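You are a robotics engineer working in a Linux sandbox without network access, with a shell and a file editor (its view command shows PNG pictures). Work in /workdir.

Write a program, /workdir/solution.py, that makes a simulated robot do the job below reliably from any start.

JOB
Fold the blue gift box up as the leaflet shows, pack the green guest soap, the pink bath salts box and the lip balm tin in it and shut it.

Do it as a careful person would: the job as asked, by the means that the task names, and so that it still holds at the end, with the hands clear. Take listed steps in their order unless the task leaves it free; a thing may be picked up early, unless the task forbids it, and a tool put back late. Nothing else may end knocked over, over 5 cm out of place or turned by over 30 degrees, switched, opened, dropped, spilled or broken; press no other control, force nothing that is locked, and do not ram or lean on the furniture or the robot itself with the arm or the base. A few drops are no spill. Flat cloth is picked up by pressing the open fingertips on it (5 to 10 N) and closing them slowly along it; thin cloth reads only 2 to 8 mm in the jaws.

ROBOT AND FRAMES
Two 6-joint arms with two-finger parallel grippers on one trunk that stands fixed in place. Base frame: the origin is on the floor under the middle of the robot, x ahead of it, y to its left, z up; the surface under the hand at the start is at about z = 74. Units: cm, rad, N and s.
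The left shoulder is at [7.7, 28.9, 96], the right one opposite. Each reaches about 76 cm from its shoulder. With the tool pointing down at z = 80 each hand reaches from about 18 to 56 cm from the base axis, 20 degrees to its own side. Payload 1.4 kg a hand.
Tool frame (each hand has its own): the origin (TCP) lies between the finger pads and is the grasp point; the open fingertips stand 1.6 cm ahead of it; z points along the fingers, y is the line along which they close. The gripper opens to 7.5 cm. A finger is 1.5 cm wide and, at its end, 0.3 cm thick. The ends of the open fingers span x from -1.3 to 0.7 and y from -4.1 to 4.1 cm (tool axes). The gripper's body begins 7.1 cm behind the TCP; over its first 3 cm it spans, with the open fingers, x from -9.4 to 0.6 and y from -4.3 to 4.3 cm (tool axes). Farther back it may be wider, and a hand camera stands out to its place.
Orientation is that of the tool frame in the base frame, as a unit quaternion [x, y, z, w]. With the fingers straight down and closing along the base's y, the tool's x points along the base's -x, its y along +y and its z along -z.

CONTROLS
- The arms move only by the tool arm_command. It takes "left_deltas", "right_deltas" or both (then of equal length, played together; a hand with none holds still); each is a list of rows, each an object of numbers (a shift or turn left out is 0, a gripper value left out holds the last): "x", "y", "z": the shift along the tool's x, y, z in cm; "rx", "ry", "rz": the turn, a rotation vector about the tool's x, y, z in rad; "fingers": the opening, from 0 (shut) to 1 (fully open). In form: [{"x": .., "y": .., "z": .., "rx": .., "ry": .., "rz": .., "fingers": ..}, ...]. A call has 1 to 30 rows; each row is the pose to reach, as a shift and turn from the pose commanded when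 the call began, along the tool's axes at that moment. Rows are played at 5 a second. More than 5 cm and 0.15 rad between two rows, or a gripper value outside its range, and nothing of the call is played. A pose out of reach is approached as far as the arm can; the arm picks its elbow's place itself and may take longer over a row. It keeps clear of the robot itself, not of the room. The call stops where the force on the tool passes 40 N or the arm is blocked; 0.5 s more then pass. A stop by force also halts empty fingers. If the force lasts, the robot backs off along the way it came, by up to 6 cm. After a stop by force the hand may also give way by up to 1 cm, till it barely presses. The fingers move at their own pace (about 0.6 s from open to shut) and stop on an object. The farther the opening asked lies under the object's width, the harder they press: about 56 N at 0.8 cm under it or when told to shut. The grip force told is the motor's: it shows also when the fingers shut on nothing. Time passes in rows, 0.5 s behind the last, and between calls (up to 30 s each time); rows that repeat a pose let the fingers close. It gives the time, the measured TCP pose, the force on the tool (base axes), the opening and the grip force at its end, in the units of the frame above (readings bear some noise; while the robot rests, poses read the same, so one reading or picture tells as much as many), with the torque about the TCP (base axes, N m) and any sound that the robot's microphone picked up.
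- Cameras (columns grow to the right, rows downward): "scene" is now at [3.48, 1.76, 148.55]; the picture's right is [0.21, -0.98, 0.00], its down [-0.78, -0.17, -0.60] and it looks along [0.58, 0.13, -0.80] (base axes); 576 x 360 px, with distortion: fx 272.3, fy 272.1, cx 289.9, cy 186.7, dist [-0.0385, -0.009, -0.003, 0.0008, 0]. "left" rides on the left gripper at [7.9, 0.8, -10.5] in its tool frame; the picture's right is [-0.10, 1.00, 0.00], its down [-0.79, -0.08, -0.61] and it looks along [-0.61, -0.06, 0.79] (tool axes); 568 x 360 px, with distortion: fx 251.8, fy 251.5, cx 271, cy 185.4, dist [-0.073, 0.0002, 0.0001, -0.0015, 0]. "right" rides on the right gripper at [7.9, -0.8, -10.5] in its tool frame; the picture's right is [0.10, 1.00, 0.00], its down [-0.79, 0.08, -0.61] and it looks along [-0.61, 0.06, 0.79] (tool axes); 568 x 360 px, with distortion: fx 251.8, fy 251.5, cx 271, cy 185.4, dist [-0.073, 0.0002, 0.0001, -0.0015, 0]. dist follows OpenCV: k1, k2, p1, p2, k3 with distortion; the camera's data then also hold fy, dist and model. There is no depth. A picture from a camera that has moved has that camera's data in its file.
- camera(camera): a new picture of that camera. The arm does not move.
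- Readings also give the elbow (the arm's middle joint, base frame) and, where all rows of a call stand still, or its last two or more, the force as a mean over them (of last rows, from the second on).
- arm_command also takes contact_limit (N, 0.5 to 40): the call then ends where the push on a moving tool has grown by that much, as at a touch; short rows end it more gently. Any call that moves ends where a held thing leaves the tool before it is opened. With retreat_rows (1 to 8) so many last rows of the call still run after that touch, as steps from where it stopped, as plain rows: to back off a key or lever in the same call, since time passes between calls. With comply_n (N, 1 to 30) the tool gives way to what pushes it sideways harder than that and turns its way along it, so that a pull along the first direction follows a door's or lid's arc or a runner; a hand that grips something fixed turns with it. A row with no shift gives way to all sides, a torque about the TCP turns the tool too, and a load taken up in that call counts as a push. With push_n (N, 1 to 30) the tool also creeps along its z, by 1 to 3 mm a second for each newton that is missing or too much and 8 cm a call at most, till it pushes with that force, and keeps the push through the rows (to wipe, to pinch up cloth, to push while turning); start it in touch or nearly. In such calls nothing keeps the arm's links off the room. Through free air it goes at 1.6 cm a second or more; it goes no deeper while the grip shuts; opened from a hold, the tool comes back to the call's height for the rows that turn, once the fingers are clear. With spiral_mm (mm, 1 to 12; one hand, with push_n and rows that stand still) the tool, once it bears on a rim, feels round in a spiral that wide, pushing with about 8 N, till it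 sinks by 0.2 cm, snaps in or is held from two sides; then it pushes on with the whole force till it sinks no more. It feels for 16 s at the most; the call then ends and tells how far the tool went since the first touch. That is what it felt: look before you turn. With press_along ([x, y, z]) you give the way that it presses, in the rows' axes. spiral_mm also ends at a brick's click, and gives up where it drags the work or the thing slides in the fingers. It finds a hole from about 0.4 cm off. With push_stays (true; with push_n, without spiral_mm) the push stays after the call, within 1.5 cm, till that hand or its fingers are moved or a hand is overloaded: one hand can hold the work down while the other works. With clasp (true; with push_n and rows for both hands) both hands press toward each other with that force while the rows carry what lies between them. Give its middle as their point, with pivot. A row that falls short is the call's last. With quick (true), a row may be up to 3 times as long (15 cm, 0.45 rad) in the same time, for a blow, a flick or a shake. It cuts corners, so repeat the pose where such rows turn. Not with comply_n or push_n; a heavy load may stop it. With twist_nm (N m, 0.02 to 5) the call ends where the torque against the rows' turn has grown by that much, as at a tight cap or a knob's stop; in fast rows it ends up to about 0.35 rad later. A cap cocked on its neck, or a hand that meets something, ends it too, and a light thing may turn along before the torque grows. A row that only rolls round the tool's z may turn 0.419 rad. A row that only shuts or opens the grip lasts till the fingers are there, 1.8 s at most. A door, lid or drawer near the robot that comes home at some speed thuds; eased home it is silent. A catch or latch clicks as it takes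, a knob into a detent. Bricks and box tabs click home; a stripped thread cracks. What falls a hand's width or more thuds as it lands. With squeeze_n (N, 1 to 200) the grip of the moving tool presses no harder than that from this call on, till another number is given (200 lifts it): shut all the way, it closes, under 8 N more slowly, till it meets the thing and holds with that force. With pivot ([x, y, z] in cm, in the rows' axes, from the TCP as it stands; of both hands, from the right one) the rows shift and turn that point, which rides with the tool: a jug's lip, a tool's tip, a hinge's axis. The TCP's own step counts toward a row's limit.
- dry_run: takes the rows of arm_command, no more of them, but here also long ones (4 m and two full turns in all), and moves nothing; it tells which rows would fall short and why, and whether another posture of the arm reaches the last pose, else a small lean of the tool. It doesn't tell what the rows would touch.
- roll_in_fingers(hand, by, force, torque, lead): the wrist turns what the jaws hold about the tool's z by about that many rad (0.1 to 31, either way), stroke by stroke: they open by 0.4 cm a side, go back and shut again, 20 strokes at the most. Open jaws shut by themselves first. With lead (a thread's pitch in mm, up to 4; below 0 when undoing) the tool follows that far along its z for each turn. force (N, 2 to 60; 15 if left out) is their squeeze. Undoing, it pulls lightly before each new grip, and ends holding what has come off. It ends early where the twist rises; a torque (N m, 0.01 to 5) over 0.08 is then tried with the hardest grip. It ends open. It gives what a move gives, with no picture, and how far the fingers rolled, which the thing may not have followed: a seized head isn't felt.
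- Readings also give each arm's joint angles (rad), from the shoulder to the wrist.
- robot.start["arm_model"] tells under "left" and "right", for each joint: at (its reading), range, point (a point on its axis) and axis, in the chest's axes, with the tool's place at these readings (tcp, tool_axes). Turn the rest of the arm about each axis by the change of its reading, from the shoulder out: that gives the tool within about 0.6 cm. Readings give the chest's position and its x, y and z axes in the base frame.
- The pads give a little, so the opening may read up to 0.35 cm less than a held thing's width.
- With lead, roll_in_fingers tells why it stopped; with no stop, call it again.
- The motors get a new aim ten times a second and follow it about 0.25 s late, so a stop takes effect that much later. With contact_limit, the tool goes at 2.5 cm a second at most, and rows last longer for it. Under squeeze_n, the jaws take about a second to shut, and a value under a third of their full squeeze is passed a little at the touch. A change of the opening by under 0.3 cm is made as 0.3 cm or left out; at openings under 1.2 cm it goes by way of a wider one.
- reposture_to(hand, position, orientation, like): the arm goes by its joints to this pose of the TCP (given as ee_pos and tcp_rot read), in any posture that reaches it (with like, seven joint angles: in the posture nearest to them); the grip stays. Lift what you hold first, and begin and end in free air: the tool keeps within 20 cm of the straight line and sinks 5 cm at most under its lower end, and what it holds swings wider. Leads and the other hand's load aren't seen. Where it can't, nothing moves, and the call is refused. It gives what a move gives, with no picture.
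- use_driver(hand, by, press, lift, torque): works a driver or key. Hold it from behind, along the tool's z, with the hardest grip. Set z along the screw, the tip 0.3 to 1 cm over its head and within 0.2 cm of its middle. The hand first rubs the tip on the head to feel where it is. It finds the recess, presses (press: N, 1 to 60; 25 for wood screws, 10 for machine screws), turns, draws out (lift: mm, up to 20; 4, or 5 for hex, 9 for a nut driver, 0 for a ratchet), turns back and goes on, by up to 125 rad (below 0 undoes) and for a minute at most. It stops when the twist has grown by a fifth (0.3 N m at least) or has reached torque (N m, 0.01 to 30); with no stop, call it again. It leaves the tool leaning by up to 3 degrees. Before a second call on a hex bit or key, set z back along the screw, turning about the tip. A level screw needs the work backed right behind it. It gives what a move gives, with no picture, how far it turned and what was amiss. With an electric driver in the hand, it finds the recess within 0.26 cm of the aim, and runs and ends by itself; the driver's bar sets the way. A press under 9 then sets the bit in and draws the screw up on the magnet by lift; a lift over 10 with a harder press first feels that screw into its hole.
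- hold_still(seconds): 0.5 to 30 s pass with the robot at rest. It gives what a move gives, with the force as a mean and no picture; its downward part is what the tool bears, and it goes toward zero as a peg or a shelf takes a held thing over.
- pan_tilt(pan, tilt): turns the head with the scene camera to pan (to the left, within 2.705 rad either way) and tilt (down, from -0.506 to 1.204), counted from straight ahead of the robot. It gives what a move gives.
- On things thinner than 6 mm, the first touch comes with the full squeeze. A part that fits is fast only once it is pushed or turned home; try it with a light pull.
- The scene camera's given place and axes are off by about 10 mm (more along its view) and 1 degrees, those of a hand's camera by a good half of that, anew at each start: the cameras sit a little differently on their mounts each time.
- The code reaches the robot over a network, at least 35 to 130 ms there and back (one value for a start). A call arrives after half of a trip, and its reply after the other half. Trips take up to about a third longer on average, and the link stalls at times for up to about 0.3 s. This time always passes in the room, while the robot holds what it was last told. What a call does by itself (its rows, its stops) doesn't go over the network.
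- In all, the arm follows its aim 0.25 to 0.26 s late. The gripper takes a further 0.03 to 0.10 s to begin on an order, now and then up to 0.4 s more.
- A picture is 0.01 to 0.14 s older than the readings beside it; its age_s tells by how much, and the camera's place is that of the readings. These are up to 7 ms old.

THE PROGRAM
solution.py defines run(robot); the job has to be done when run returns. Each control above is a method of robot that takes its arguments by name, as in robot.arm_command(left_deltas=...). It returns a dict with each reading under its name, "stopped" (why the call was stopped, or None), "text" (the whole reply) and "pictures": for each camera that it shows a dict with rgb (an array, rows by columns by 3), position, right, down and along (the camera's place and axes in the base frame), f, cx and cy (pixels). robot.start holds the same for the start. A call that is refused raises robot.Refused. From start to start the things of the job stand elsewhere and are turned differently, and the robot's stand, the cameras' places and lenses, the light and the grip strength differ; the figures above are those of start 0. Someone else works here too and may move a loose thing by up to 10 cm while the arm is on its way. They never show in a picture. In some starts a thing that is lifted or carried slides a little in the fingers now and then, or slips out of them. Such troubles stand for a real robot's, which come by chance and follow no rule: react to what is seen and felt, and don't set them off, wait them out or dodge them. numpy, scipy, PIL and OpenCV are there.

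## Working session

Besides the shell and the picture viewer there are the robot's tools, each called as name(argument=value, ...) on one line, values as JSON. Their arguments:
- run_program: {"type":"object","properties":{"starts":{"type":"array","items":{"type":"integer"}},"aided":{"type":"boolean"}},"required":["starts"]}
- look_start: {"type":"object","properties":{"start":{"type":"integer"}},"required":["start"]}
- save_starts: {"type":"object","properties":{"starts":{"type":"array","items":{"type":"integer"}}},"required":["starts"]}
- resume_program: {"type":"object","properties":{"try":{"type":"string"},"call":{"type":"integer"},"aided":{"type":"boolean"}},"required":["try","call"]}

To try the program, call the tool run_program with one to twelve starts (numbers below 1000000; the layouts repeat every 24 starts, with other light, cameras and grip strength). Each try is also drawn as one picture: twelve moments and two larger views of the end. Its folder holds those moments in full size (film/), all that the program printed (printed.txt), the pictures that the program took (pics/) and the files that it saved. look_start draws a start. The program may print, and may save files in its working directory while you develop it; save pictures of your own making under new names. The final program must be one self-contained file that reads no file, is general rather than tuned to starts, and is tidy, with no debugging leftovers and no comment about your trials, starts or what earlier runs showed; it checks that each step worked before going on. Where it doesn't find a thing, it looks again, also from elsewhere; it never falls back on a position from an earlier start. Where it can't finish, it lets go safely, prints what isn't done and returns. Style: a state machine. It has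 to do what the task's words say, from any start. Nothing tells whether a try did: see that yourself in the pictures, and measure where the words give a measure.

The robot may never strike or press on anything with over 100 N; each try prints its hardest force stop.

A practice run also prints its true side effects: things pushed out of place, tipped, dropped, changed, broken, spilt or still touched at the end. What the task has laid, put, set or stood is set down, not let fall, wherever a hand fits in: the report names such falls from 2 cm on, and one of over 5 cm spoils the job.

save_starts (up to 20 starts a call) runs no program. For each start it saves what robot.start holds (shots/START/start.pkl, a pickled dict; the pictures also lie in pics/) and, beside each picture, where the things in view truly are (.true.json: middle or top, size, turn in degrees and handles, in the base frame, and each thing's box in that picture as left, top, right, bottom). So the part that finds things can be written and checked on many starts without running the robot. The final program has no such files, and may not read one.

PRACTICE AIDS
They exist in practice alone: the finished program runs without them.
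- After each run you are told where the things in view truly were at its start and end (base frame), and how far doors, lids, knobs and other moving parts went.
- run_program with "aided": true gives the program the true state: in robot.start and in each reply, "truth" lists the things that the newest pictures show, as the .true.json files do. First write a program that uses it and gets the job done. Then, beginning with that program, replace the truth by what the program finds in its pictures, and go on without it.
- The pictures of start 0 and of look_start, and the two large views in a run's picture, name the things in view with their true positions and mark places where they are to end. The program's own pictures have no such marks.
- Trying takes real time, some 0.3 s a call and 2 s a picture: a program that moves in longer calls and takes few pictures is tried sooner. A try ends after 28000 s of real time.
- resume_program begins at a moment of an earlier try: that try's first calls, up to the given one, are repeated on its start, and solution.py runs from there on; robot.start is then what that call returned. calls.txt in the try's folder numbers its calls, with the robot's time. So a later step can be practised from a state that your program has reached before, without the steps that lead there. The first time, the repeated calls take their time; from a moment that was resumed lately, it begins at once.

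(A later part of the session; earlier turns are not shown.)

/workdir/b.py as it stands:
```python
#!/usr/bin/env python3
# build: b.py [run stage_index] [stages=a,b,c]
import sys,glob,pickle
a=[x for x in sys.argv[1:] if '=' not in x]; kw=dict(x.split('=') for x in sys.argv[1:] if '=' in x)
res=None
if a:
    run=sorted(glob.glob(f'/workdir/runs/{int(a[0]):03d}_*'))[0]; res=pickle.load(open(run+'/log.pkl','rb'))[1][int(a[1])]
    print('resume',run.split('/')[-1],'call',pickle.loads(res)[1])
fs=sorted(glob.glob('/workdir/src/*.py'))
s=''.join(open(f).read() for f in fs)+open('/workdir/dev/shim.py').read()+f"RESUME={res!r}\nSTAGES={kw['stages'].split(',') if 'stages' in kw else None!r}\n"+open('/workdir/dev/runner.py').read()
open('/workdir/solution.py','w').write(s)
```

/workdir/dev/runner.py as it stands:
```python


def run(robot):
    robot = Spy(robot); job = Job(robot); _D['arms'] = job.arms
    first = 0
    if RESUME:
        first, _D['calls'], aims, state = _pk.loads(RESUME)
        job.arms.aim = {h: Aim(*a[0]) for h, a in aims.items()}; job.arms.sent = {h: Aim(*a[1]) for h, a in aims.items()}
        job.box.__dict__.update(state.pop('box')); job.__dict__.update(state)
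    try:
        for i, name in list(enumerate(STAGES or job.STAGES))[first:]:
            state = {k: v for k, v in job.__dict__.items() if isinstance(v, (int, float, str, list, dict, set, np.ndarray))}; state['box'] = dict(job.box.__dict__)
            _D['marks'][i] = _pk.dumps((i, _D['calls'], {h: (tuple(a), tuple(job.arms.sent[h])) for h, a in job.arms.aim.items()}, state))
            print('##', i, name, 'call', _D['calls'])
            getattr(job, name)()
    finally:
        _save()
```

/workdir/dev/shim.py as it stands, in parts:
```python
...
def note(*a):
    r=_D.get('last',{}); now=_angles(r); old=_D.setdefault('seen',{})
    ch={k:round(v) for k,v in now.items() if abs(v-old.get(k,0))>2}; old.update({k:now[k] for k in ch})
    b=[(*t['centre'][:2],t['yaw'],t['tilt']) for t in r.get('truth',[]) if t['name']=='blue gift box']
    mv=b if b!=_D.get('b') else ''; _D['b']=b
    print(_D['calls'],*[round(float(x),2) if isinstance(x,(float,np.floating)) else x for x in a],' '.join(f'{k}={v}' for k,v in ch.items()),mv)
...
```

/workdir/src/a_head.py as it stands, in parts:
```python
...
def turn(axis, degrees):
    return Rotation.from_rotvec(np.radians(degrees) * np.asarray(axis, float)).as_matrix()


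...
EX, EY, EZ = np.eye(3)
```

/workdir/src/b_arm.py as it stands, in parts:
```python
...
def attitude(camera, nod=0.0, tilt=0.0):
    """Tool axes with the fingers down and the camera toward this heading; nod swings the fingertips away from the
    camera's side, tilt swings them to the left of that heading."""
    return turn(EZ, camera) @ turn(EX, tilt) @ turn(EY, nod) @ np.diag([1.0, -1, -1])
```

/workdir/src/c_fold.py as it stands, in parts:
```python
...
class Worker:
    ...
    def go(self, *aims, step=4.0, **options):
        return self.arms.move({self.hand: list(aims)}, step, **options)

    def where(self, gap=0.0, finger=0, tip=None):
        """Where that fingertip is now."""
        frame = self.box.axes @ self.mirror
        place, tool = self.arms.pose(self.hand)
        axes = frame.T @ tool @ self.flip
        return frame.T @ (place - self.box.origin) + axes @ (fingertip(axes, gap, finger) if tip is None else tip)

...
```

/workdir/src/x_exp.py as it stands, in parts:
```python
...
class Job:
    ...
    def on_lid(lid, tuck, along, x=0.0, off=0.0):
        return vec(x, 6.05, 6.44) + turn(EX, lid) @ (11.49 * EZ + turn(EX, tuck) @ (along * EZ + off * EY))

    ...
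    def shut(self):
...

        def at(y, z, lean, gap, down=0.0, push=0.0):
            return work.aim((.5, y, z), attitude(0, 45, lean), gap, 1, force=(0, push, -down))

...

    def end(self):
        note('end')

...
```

```bash
cd /workdir && python3 - <<'E'
s=open('src/x_exp.py').read()
a=s.index("        def at(y, z, lean, gap, down=0.0, push=0.0)"); b=s.index("    def end(self)")
s=s[:a]+'''        def at(y, z, lean, gap, push=0.0, down=0.0):
            return work.aim((.5, y, z), attitude(0, 45, lean), gap, 1, force=(0, push, -down))

        def aim(lid, tuck, push, down, slack=0.0, up=0.0):
            front = self.on_lid(lid, tuck, 3.7, 0, .15)
            lean = np.clip(lid + tuck / 2 - 90, -10, 30)
            normal = turn(EX, lid) @ EY
            gap = (self.on_lid(lid, 0, 0, 0, .15) - front) @ normal / (turn(EX, lean) @ EY @ normal)
            return at(front[1], front[2] + up, lean, min(7.5, gap + slack), push, down)

        work.go(work.aim((16, -2, 23), attitude(0, 40)), aim(22, 62, 0, 0, 2.5, 4))
        for a in ((22, 68, 0, .5, 2.5), (35, 75, 0, 1, .5), (46, 78, 0, 2.5), (53, 85, 1, 3.5), (55, 100, 2, 3), (57, 115, 3, 3), (59, 122, 3.5, 3), (64, 120, 3.5, 3), (69, 116, 3, 3)):
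            work.go(aim(*a), step=.7)
            note('shut', a, work.where(self.arms.gap('right'), 1) - self.on_lid(*a[:2], 3.7, 0, .15))
        for a in ((-4.7, 7.1, 15, 4.4, 1.5, 3), (-5.5, 7.2, 8, 4.8, 0, 3), (-7, 7, 0, 5, 0, 4), (-7.5, 6.6, 0, 5, 0, 10)):
            work.go(at(*a), step=.5) or work.go(at(*a), step=.5)
            note('hand over', work.where(a[3], -1))
        self.arms.last = self.robot.hold_still(seconds=3)
        note('held')
        work.go(at(-7.5, 6.6, 0, 5), at(-7.5, 8, 0, 5), step=.5)
        note('eased')
        work.go(at(-8, 15, 10, 7), step=.7)
        note('off')
        self.arms.last = self.robot.hold_still(seconds=30)
        note('later')
        self.robot.camera(camera='scene')

'''+s[b:]
open('src/x_exp.py','w').write(s)
E
./b.py 57 16
```

```text
resume 057_start9 call 281
```

resume_program(try="057_start9", call=281, aided=true)

```text
start 9: the program ran to its end; ended at 756 s after 23 calls; force stops 0; side effects: none; picture: runs/058_start9/film.png
truly, at the start (base frame, cm): blue gift box middle [39.8, 12.2, 74.1], turned -88.0 degrees; green guest soap middle [39.4, -25.8, 75.4], turned 126.0 degrees; blue gift box inside top [40.2, 12.2, 74.3], turned -88.0 degrees; pink bath salts box middle [45.7, -21.2, 75.4], turned 126.0 degrees; lip balm tin middle [51.9, -16.6, 75.3], turned 126.0 degrees; blue gift box front wall middle [30.8, 11.8, 74.1], turned to 0.0 degrees (shut 90.0, open 0.0); blue gift box right inner wall middle [40.6, -7.7, 74.1], turned to 0.0 degrees (shut 90.0, open 0.0); wooden gift tray middle [45.7, -21.2, 74.5], turned 126.0 degrees; blue gift box right front ear middle [31.4, -0.3, 74.1], turned to -0.0 degrees (shut 90.0, open 0.0); blue gift box left front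 ear middle [30.4, 23.9, 74.1], turned to -0.0 degrees (shut 90.0, open 0.0); blue gift box right wall top middle [40.5, -4.3, 74.1], turned to 0.0 degrees (shut 90.0, open 0.0); blue gift box right outer wall middle [40.3, -0.8, 74.1], turned to -0.0 degrees (shut 90.0, open 0.0); blue gift box left outer wall middle [39.2, 25.2, 74.1], turned to -0.0 degrees (shut 90.0, open 0.0); blue gift box back wall middle [48.8, 12.6, 74.1], turned to -0.0 degrees (shut 90.0, open 0.0); blue gift box left wall top middle [39.1, 28.7, 74.1], turned to 0.0 degrees (shut 90.0, open 0.0); blue gift box right back ear middle [49.2, 0.5, 74.1], turned to 0.0 degrees (shut 90.0, open 0.0)
truly, at the end (base frame, cm): blue gift box middle [39.3, 13.0, 74.1], turned -91.0 degrees; blue gift box inside top [39.7, 13.0, 74.3], turned -91.0 degrees; blue gift box back wall middle [45.2, 12.9, 77.3], turned to 91.1 degrees (shut 90.0, open 0.0); blue gift box lid middle [39.4, 13.0, 80.2], turned to 91.2 degrees (shut 90.0, open 0.0); blue gift box left lid wing middle [39.5, 21.7, 77.9], turned to 90.0 degrees (shut 90.0, open 0.0); blue gift box left inner wall middle [39.5, 22.2, 77.4], turned to 95.3 degrees (shut 90.0, open 0.0); blue gift box left outer wall middle [39.5, 22.9, 77.3], turned to 89.6 degrees (shut 90.0, open 0.0); blue gift box left wall top middle [39.5, 22.5, 80.5], turned to 84.0 degrees (shut 90.0, open 0.0); blue gift box left front ear middle [36.2, 22.6, 77.2], turned to 89.5 degrees (shut 90.0, open 0.0); blue gift box tuck flap middle [33.7, 13.1, 77.2], turned to 88.4 degrees (shut 90.0, open 0.0); blue gift box front wall middle [33.4, 13.1, 77.3], turned to 89.3 degrees (shut 90.0, open 0.0); blue gift box right lid wing middle [39.3, 4.3, 77.9], turned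 to 89.1 degrees (shut 90.0, open 0.0); blue gift box right inner wall middle [39.2, 3.9, 77.4], turned to 90.0 degrees (shut 90.0, open 0.0); blue gift box right outer wall middle [39.2, 3.2, 77.3], turned to 89.6 degrees (shut 90.0, open 0.0); blue gift box right wall top middle [39.2, 3.5, 80.5], turned to 89.4 degrees (shut 90.0, open 0.0); blue gift box right front ear middle [35.9, 3.6, 77.2], turned to 89.5 degrees (shut 90.0, open 0.0)
truly, parts that move: blue gift box front wall turns from 90 (shut) to 0 (open) degrees: 0 at the start, 0 to 91.2 on the way, 89.3 at the end; blue gift box right inner wall turns from 90 (shut) to 0 (open) degrees: 0 at the start, 0 to 92 on the way, 90 at the end; blue gift box right front ear turns from 90 (shut) to 0 (open) degrees: -0 at the start, -0 to 89.9 on the way, 89.5 at the end; blue gift box left front ear turns from 90 (shut) to 0 (open) degrees: -0 at the start, -0 to 89.5 on the way, 89.5 at the end; blue gift box right wall top turns from 90 (shut) to 0 (open) degrees: 0 at the start, 0 to 89.4 on the way, 89.4 at the end; blue gift box right outer wall turns from 90 (shut) to 0 (open) degrees: -0 at the start, -0 to 90.4 on the way, 89.6 at the end; blue gift box left outer wall turns from 90 (shut) to 0 (open) degrees: -0 at the start, -0 to 89.6 on the way, 89.6 at the end; blue gift box back wall turns from 90 (shut) to 0 (open) degrees: -0 at the start, -0 to 91.2 on the way, 91.1 at the end
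## 16 shut call 281
284 stop [2.25 6.82 0.19] back=91 Lin=96 Lout=90 lid=18 Ltop=84 Lwing=90 Lfe=90 front=90 Rin=90 Rout=90 Rtop=89 Rwing=88 [(38.5, 13.3, -92.0, 0)]
286 shut (22, 68, 0, 0.5, 2.5) [ 0.76 -0.29  0.02] tuck=72 
287 shut (35, 75, 0, 1, 0.5) [ 0.35 -0.22  0.18] lid=34 
288 shut (46, 78, 0, 2.5) [ 0.4  -0.14  0.27] tuck=80 lid=41 
289 shut (53, 85, 1, 3.5) [ 0.6   0.1  -0.17] tuck=86 lid=51 Rfe=90 
290 shut (55, 100, 2, 3) [ 0.73 -0.01 -0.41] tuck=92 lid=56 [(38.9, 13.1, -92.0, 0)]
291 shut (57, 115, 3, 3) [ 0.88 -0.06 -0.43] tuck=100 lid=60 [(39.2, 13.0, -91.0, 0)]
292 shut (59, 122, 3.5, 3) [ 0.8  -0.19 -0.12] tuck=104 
293 shut (64, 120, 3.5, 3) [0.72 0.   0.39]  
294 shut (69, 116, 3, 3) [0.56 0.24 0.93]  
295   STOP stopped in row 7 (right hand): the held thing left the tool; the commanded pose is now the measured one
296 hand over [0.31 0.04 8.8 ] lid=69 [(39.5, 13.1, -91.0, 0)]
297 hand over [0.38 0.06 8.25] tuck=102 lid=73 [(39.4, 13.1, -91.0, 0)]
298 hand over [ 1.21 -0.97  6.56] tuck=92 lid=87 
299 hand over [ 1.48 -1.27  5.88] tuck=88 lid=91 [(39.4, 13.0, -91.0, 0)]
300 held  
301 eased  [(39.3, 13.0, -91.0, 0)]
302 off  
303 later  
## 17 end call 304
304 end
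```

```bash
cd /workdir; ls; wc -l src/*.py dev/*.py b.py; cat b.py; cat src/a_head.py src/b_arm.py
```

```text
b.py
chk.sh
dev
m.py
mont.py
p.sh
pics
runs
shots
solution.py
src
start0
tab.py
   39 src/a_head.py
  142 src/b_arm.py
  112 src/c_fold.py
  383 src/x_exp.py
   13 dev/cam.py
   40 dev/fake.py
   12 dev/ff.py
   25 dev/fitk.py
   75 dev/geo.py
   26 dev/kin.py
   31 dev/lib0.py
  113 dev/lib1.py
   19 dev/near.py
   17 dev/runner.py
   30 dev/shim.py
   28 dev/tr.py
   11 b.py
 1116 total
#!/usr/bin/env python3
# build: b.py [run stage_index] [stages=a,b,c]
import sys,glob,pickle
a=[x for x in sys.argv[1:] if '=' not in x]; kw=dict(x.split('=') for x in sys.argv[1:] if '=' in x)
res=None
if a:
    run=sorted(glob.glob(f'/workdir/runs/{int(a[0]):03d}_*'))[0]; res=pickle.load(open(run+'/log.pkl','rb'))[1][int(a[1])]
    print('resume',run.split('/')[-1],'call',pickle.loads(res)[1])
fs=sorted(glob.glob('/workdir/src/*.py'))
s=''.join(open(f).read() for f in fs)+open('/workdir/dev/shim.py').read()+f"RESUME={res!r}\nSTAGES={kw['stages'].split(',') if 'stages' in kw else None!r}\n"+open('/workdir/dev/runner.py').read()
open('/workdir/solution.py','w').write(s)
"""Fold the blue gift box, pack the three gifts in it and shut it.

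Box frame: X to the right, Y toward the lid, z up from the table, origin in the middle of the box's floor.
Work on a side is written for the right side and mirrored for the left one (side = +1 or -1).
"""
from collections import namedtuple

import cv2
import numpy as np
from scipy.optimize import least_squares
from scipy.spatial.transform import Rotation

TABLE = 74.0
HAND = {1: 'right', -1: 'left'}
FULL_GAP = 7.5


class Failed(Exception):
    """A step did not work."""


def vec(*parts):
    return np.array(parts, float)


def unit(degrees):
    return vec(np.cos(np.radians(degrees)), np.sin(np.radians(degrees)))


def turn(axis, degrees):
    return Rotation.from_rotvec(np.radians(degrees) * np.asarray(axis, float)).as_matrix()


def wrap(degrees):
    return (degrees + 180) % 360 - 180


EX, EY, EZ = np.eye(3)

# ---------------------------------------------------------------- arms

JOINT_LOW = vec(-2.583, -1.536, 0.45, -1.536, 0.035, -2.059)
JOINT_HIGH = vec(3.019, 2.059, 3.054, 1.536, 3.107, 2.059)
JOINT_STIFFNESS = vec(80, 80, 80, 10, 10, 10)
JOINT_DRAG = vec(3, 7, 5, 4, 4, 4) / 1000  # rad that friction keeps a joint behind its command
UPPER_ARM, FOREARM, FOREARM_RISE, WRIST, HAND_LENGTH, HAND_OFFSET = 26.4, 24.5, 6.0, 7.4, 16.63, 4.4


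def joints_for(hand, place, axes):
    """Joint angles that put the TCP at this pose, or None if it is too far."""
    s = 1 if hand == 'left' else -1
    wrist = place - HAND_LENGTH * axes[:, 2] - HAND_OFFSET * axes[:, 0] - vec(6, 30 * s, 96)
    swing = np.arctan2(wrist[1], wrist[0])
    local = turn(EZ, -np.degrees(swing)) @ axes
    yaw, pitch = np.arcsin(np.clip(local[1, 2], -1, 1)), np.arctan2(-local[2, 2], local[0, 2])
    out, up = np.hypot(*wrist[:2]) - 2 - WRIST * np.cos(pitch), wrist[2] + WRIST * np.sin(pitch)
    span, lower = np.hypot(out, up), np.hypot(FOREARM, FOREARM_RISE)
    if span > UPPER_ARM + lower:
        return None
    first = np.arctan2(up, out) + np.arccos(min(1, (UPPER_ARM ** 2 + span ** 2 - lower ** 2) / (2 * UPPER_ARM * span)))
    second = np.arctan2(up - UPPER_ARM * np.sin(first), out - UPPER_ARM * np.cos(first))
    second -= np.arctan2(FOREARM_RISE, FOREARM)
    rest = (turn(EY, np.degrees(pitch)) @ turn(EZ, np.degrees(yaw))).T @ local
    roll = np.arctan2(rest[2, 1], rest[1, 1])
    return vec(-s * swing, np.pi / 2 - first, first - second, pitch + second, np.pi / 2 + s * yaw, -s * roll)


def arm_shape(hand, q):
    """The TCP's place and axes at these joint angles, and each joint's place and axis."""
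    s = 1 if hand == 'left' else -1
    plane, root = turn(EZ, np.degrees(-s * q[0])), vec(6, 30 * s, 96)
    first, second = np.pi / 2 - q[1], np.pi / 2 - q[1] - q[2]
    pitch = q[3] - second

    def along(slope):
        return plane @ vec(np.cos(slope), 0, np.sin(slope))

    shoulder = root + 2 * along(0)
    elbow = shoulder + UPPER_ARM * along(first)
    knuckle = elbow + FOREARM * along(second) + FOREARM_RISE * along(second + np.pi / 2)
    wrist = knuckle + WRIST * along(-pitch)
    pitched = plane @ turn(EY, np.degrees(pitch))
    yawed = pitched @ turn(EZ, np.degrees(s * (q[4] - np.pi / 2)))
    axes = yawed @ turn(EX, np.degrees(-s * q[5])) @ turn(EY, 90)
    place = wrist + HAND_LENGTH * axes[:, 2] + HAND_OFFSET * axes[:, 0]
    spins = [-s * EZ, plane[:, 1], plane[:, 1], plane[:, 1], s * pitched[:, 2], -s * yawed[:, 0]]
    return place, axes, np.array([root, shoulder, elbow, knuckle, wrist, wrist]), np.array(spins)


def joint_room(hand, place, axes):
    """How far (rad) the nearest joint is from its end at this pose; below 0 it is out of reach."""
    q = joints_for(hand, place, axes)
    return -9.0 if q is None else min((q - JOINT_LOW).min(), (JOINT_HIGH - q).min())


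def under_load(hand, place, axes, force, at):
    """The pose to command so that the soft arm rests at this pose while its point `at` pushes with `force`."""
    q = joints_for(hand, place, axes)
    if q is None or not np.any(force):
        return place, axes
    _, _, points, spins = arm_shape(hand, q)
    torque = np.cross(spins, (at - points) / 100) @ force
    return arm_shape(hand, q + torque / JOINT_STIFFNESS)[:2]


Aim = namedtuple('Aim', 'place axes gap')


class Arms:
    """Moves both arms by poses in the base frame and keeps track of what was last commanded."""

    def __init__(self, robot):
        self.robot, self.last = robot, robot.start
        self.aim = {hand: Aim(*self.pose(hand), self.gap(hand)) for hand in HAND.values()}
        self.sent = dict(self.aim)
        self.lead = {hand: np.zeros(6) for hand in HAND.values()}

    def pose(self, hand):
        return np.array(self.last[hand + '_ee_pos'], float), Rotation.from_quat(self.last[hand + '_tcp_rot']).as_matrix()

    def gap(self, hand):
        return float(self.last[hand + '_finger_gap'])

    def force(self, hand):
        return np.array(self.last[hand + '_wrist_force'], float)

    def steps(self, hand, aims, step):
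        """The aims with so many poses between them that no row is longer than step."""
        rows, before = [], self.aim[hand]
        for aim in aims:
            spin = Rotation.from_matrix(before.axes.T @ aim.axes).as_rotvec()
            count = int(max(np.linalg.norm(aim.place - before.place) / min(3.3, step), np.linalg.norm(spin) / min(.09, step / 12))) + 1
            for part in np.arange(1, count + 1) / count:
                rows.append(Aim(before.place + part * (aim.place - before.place),
                                before.axes @ Rotation.from_rotvec(part * spin).as_matrix(),
                                before.gap + part * (aim.gap - before.gap)))
            before = aim
        return rows

    def move(self, paths, step=4.0, **options):
        """Plays {hand: [aims]}; tells whether the moves ran to their end."""
        rows = {hand: self.steps(hand, aims, step) for hand, aims in paths.items()}
        count = max(map(len, rows.values()))
        for first in range(0, count, 30):
            deltas = {}
            for hand, aims in rows.items():
                part = [self.ahead(hand, aims[min(i, len(aims) - 1)]) for i in range(first, min(count, first + 30))]
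                deltas[hand + '_deltas'] = [self.row(self.sent[hand], aim) for aim in part]
                self.sent[hand] = part[-1]
            self.last = self.robot.arm_command(**deltas, **options)
            short = [hand for hand in HAND.values()
                     if self.last['stopped'] or any(key.startswith(hand + ' hand out of reach') for key in self.last)]
            for hand in short:
                self.aim[hand] = self.sent[hand] = Aim(*self.pose(hand), self.aim[hand].gap)
            if short:
                return False
        return True

    def ahead(self, hand, aim):
        """Takes the aim as the next one and gives the pose to send: each joint a little ahead, against its friction."""
        before, q = joints_for(hand, *self.aim[hand][:2]), joints_for(hand, *aim[:2])
        self.aim[hand] = aim
        if before is None or q is None:
            return aim
        self.lead[hand] = np.clip(self.lead[hand] + 1.5 * (q - before), -JOINT_DRAG, JOINT_DRAG)
        return Aim(*arm_shape(hand, q + self.lead[hand])[:2], aim.gap)

    @staticmethod
    def row(start, aim):
        shift = start.axes.T @ (aim.place - start.place)
        spin = Rotation.from_matrix(start.axes.T @ aim.axes).as_rotvec()
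        values = (*shift, *spin, np.clip(aim.gap / FULL_GAP, 0, 1))
        return dict(zip(('x', 'y', 'z', 'rx', 'ry', 'rz', 'fingers'), map(float, values)))


def attitude(camera, nod=0.0, tilt=0.0):
    """Tool axes with the fingers down and the camera toward this heading; nod swings the fingertips away from the
    camera's side, tilt swings them to the left of that heading."""
    return turn(EZ, camera) @ turn(EX, tilt) @ turn(EY, nod) @ np.diag([1.0, -1, -1])
```

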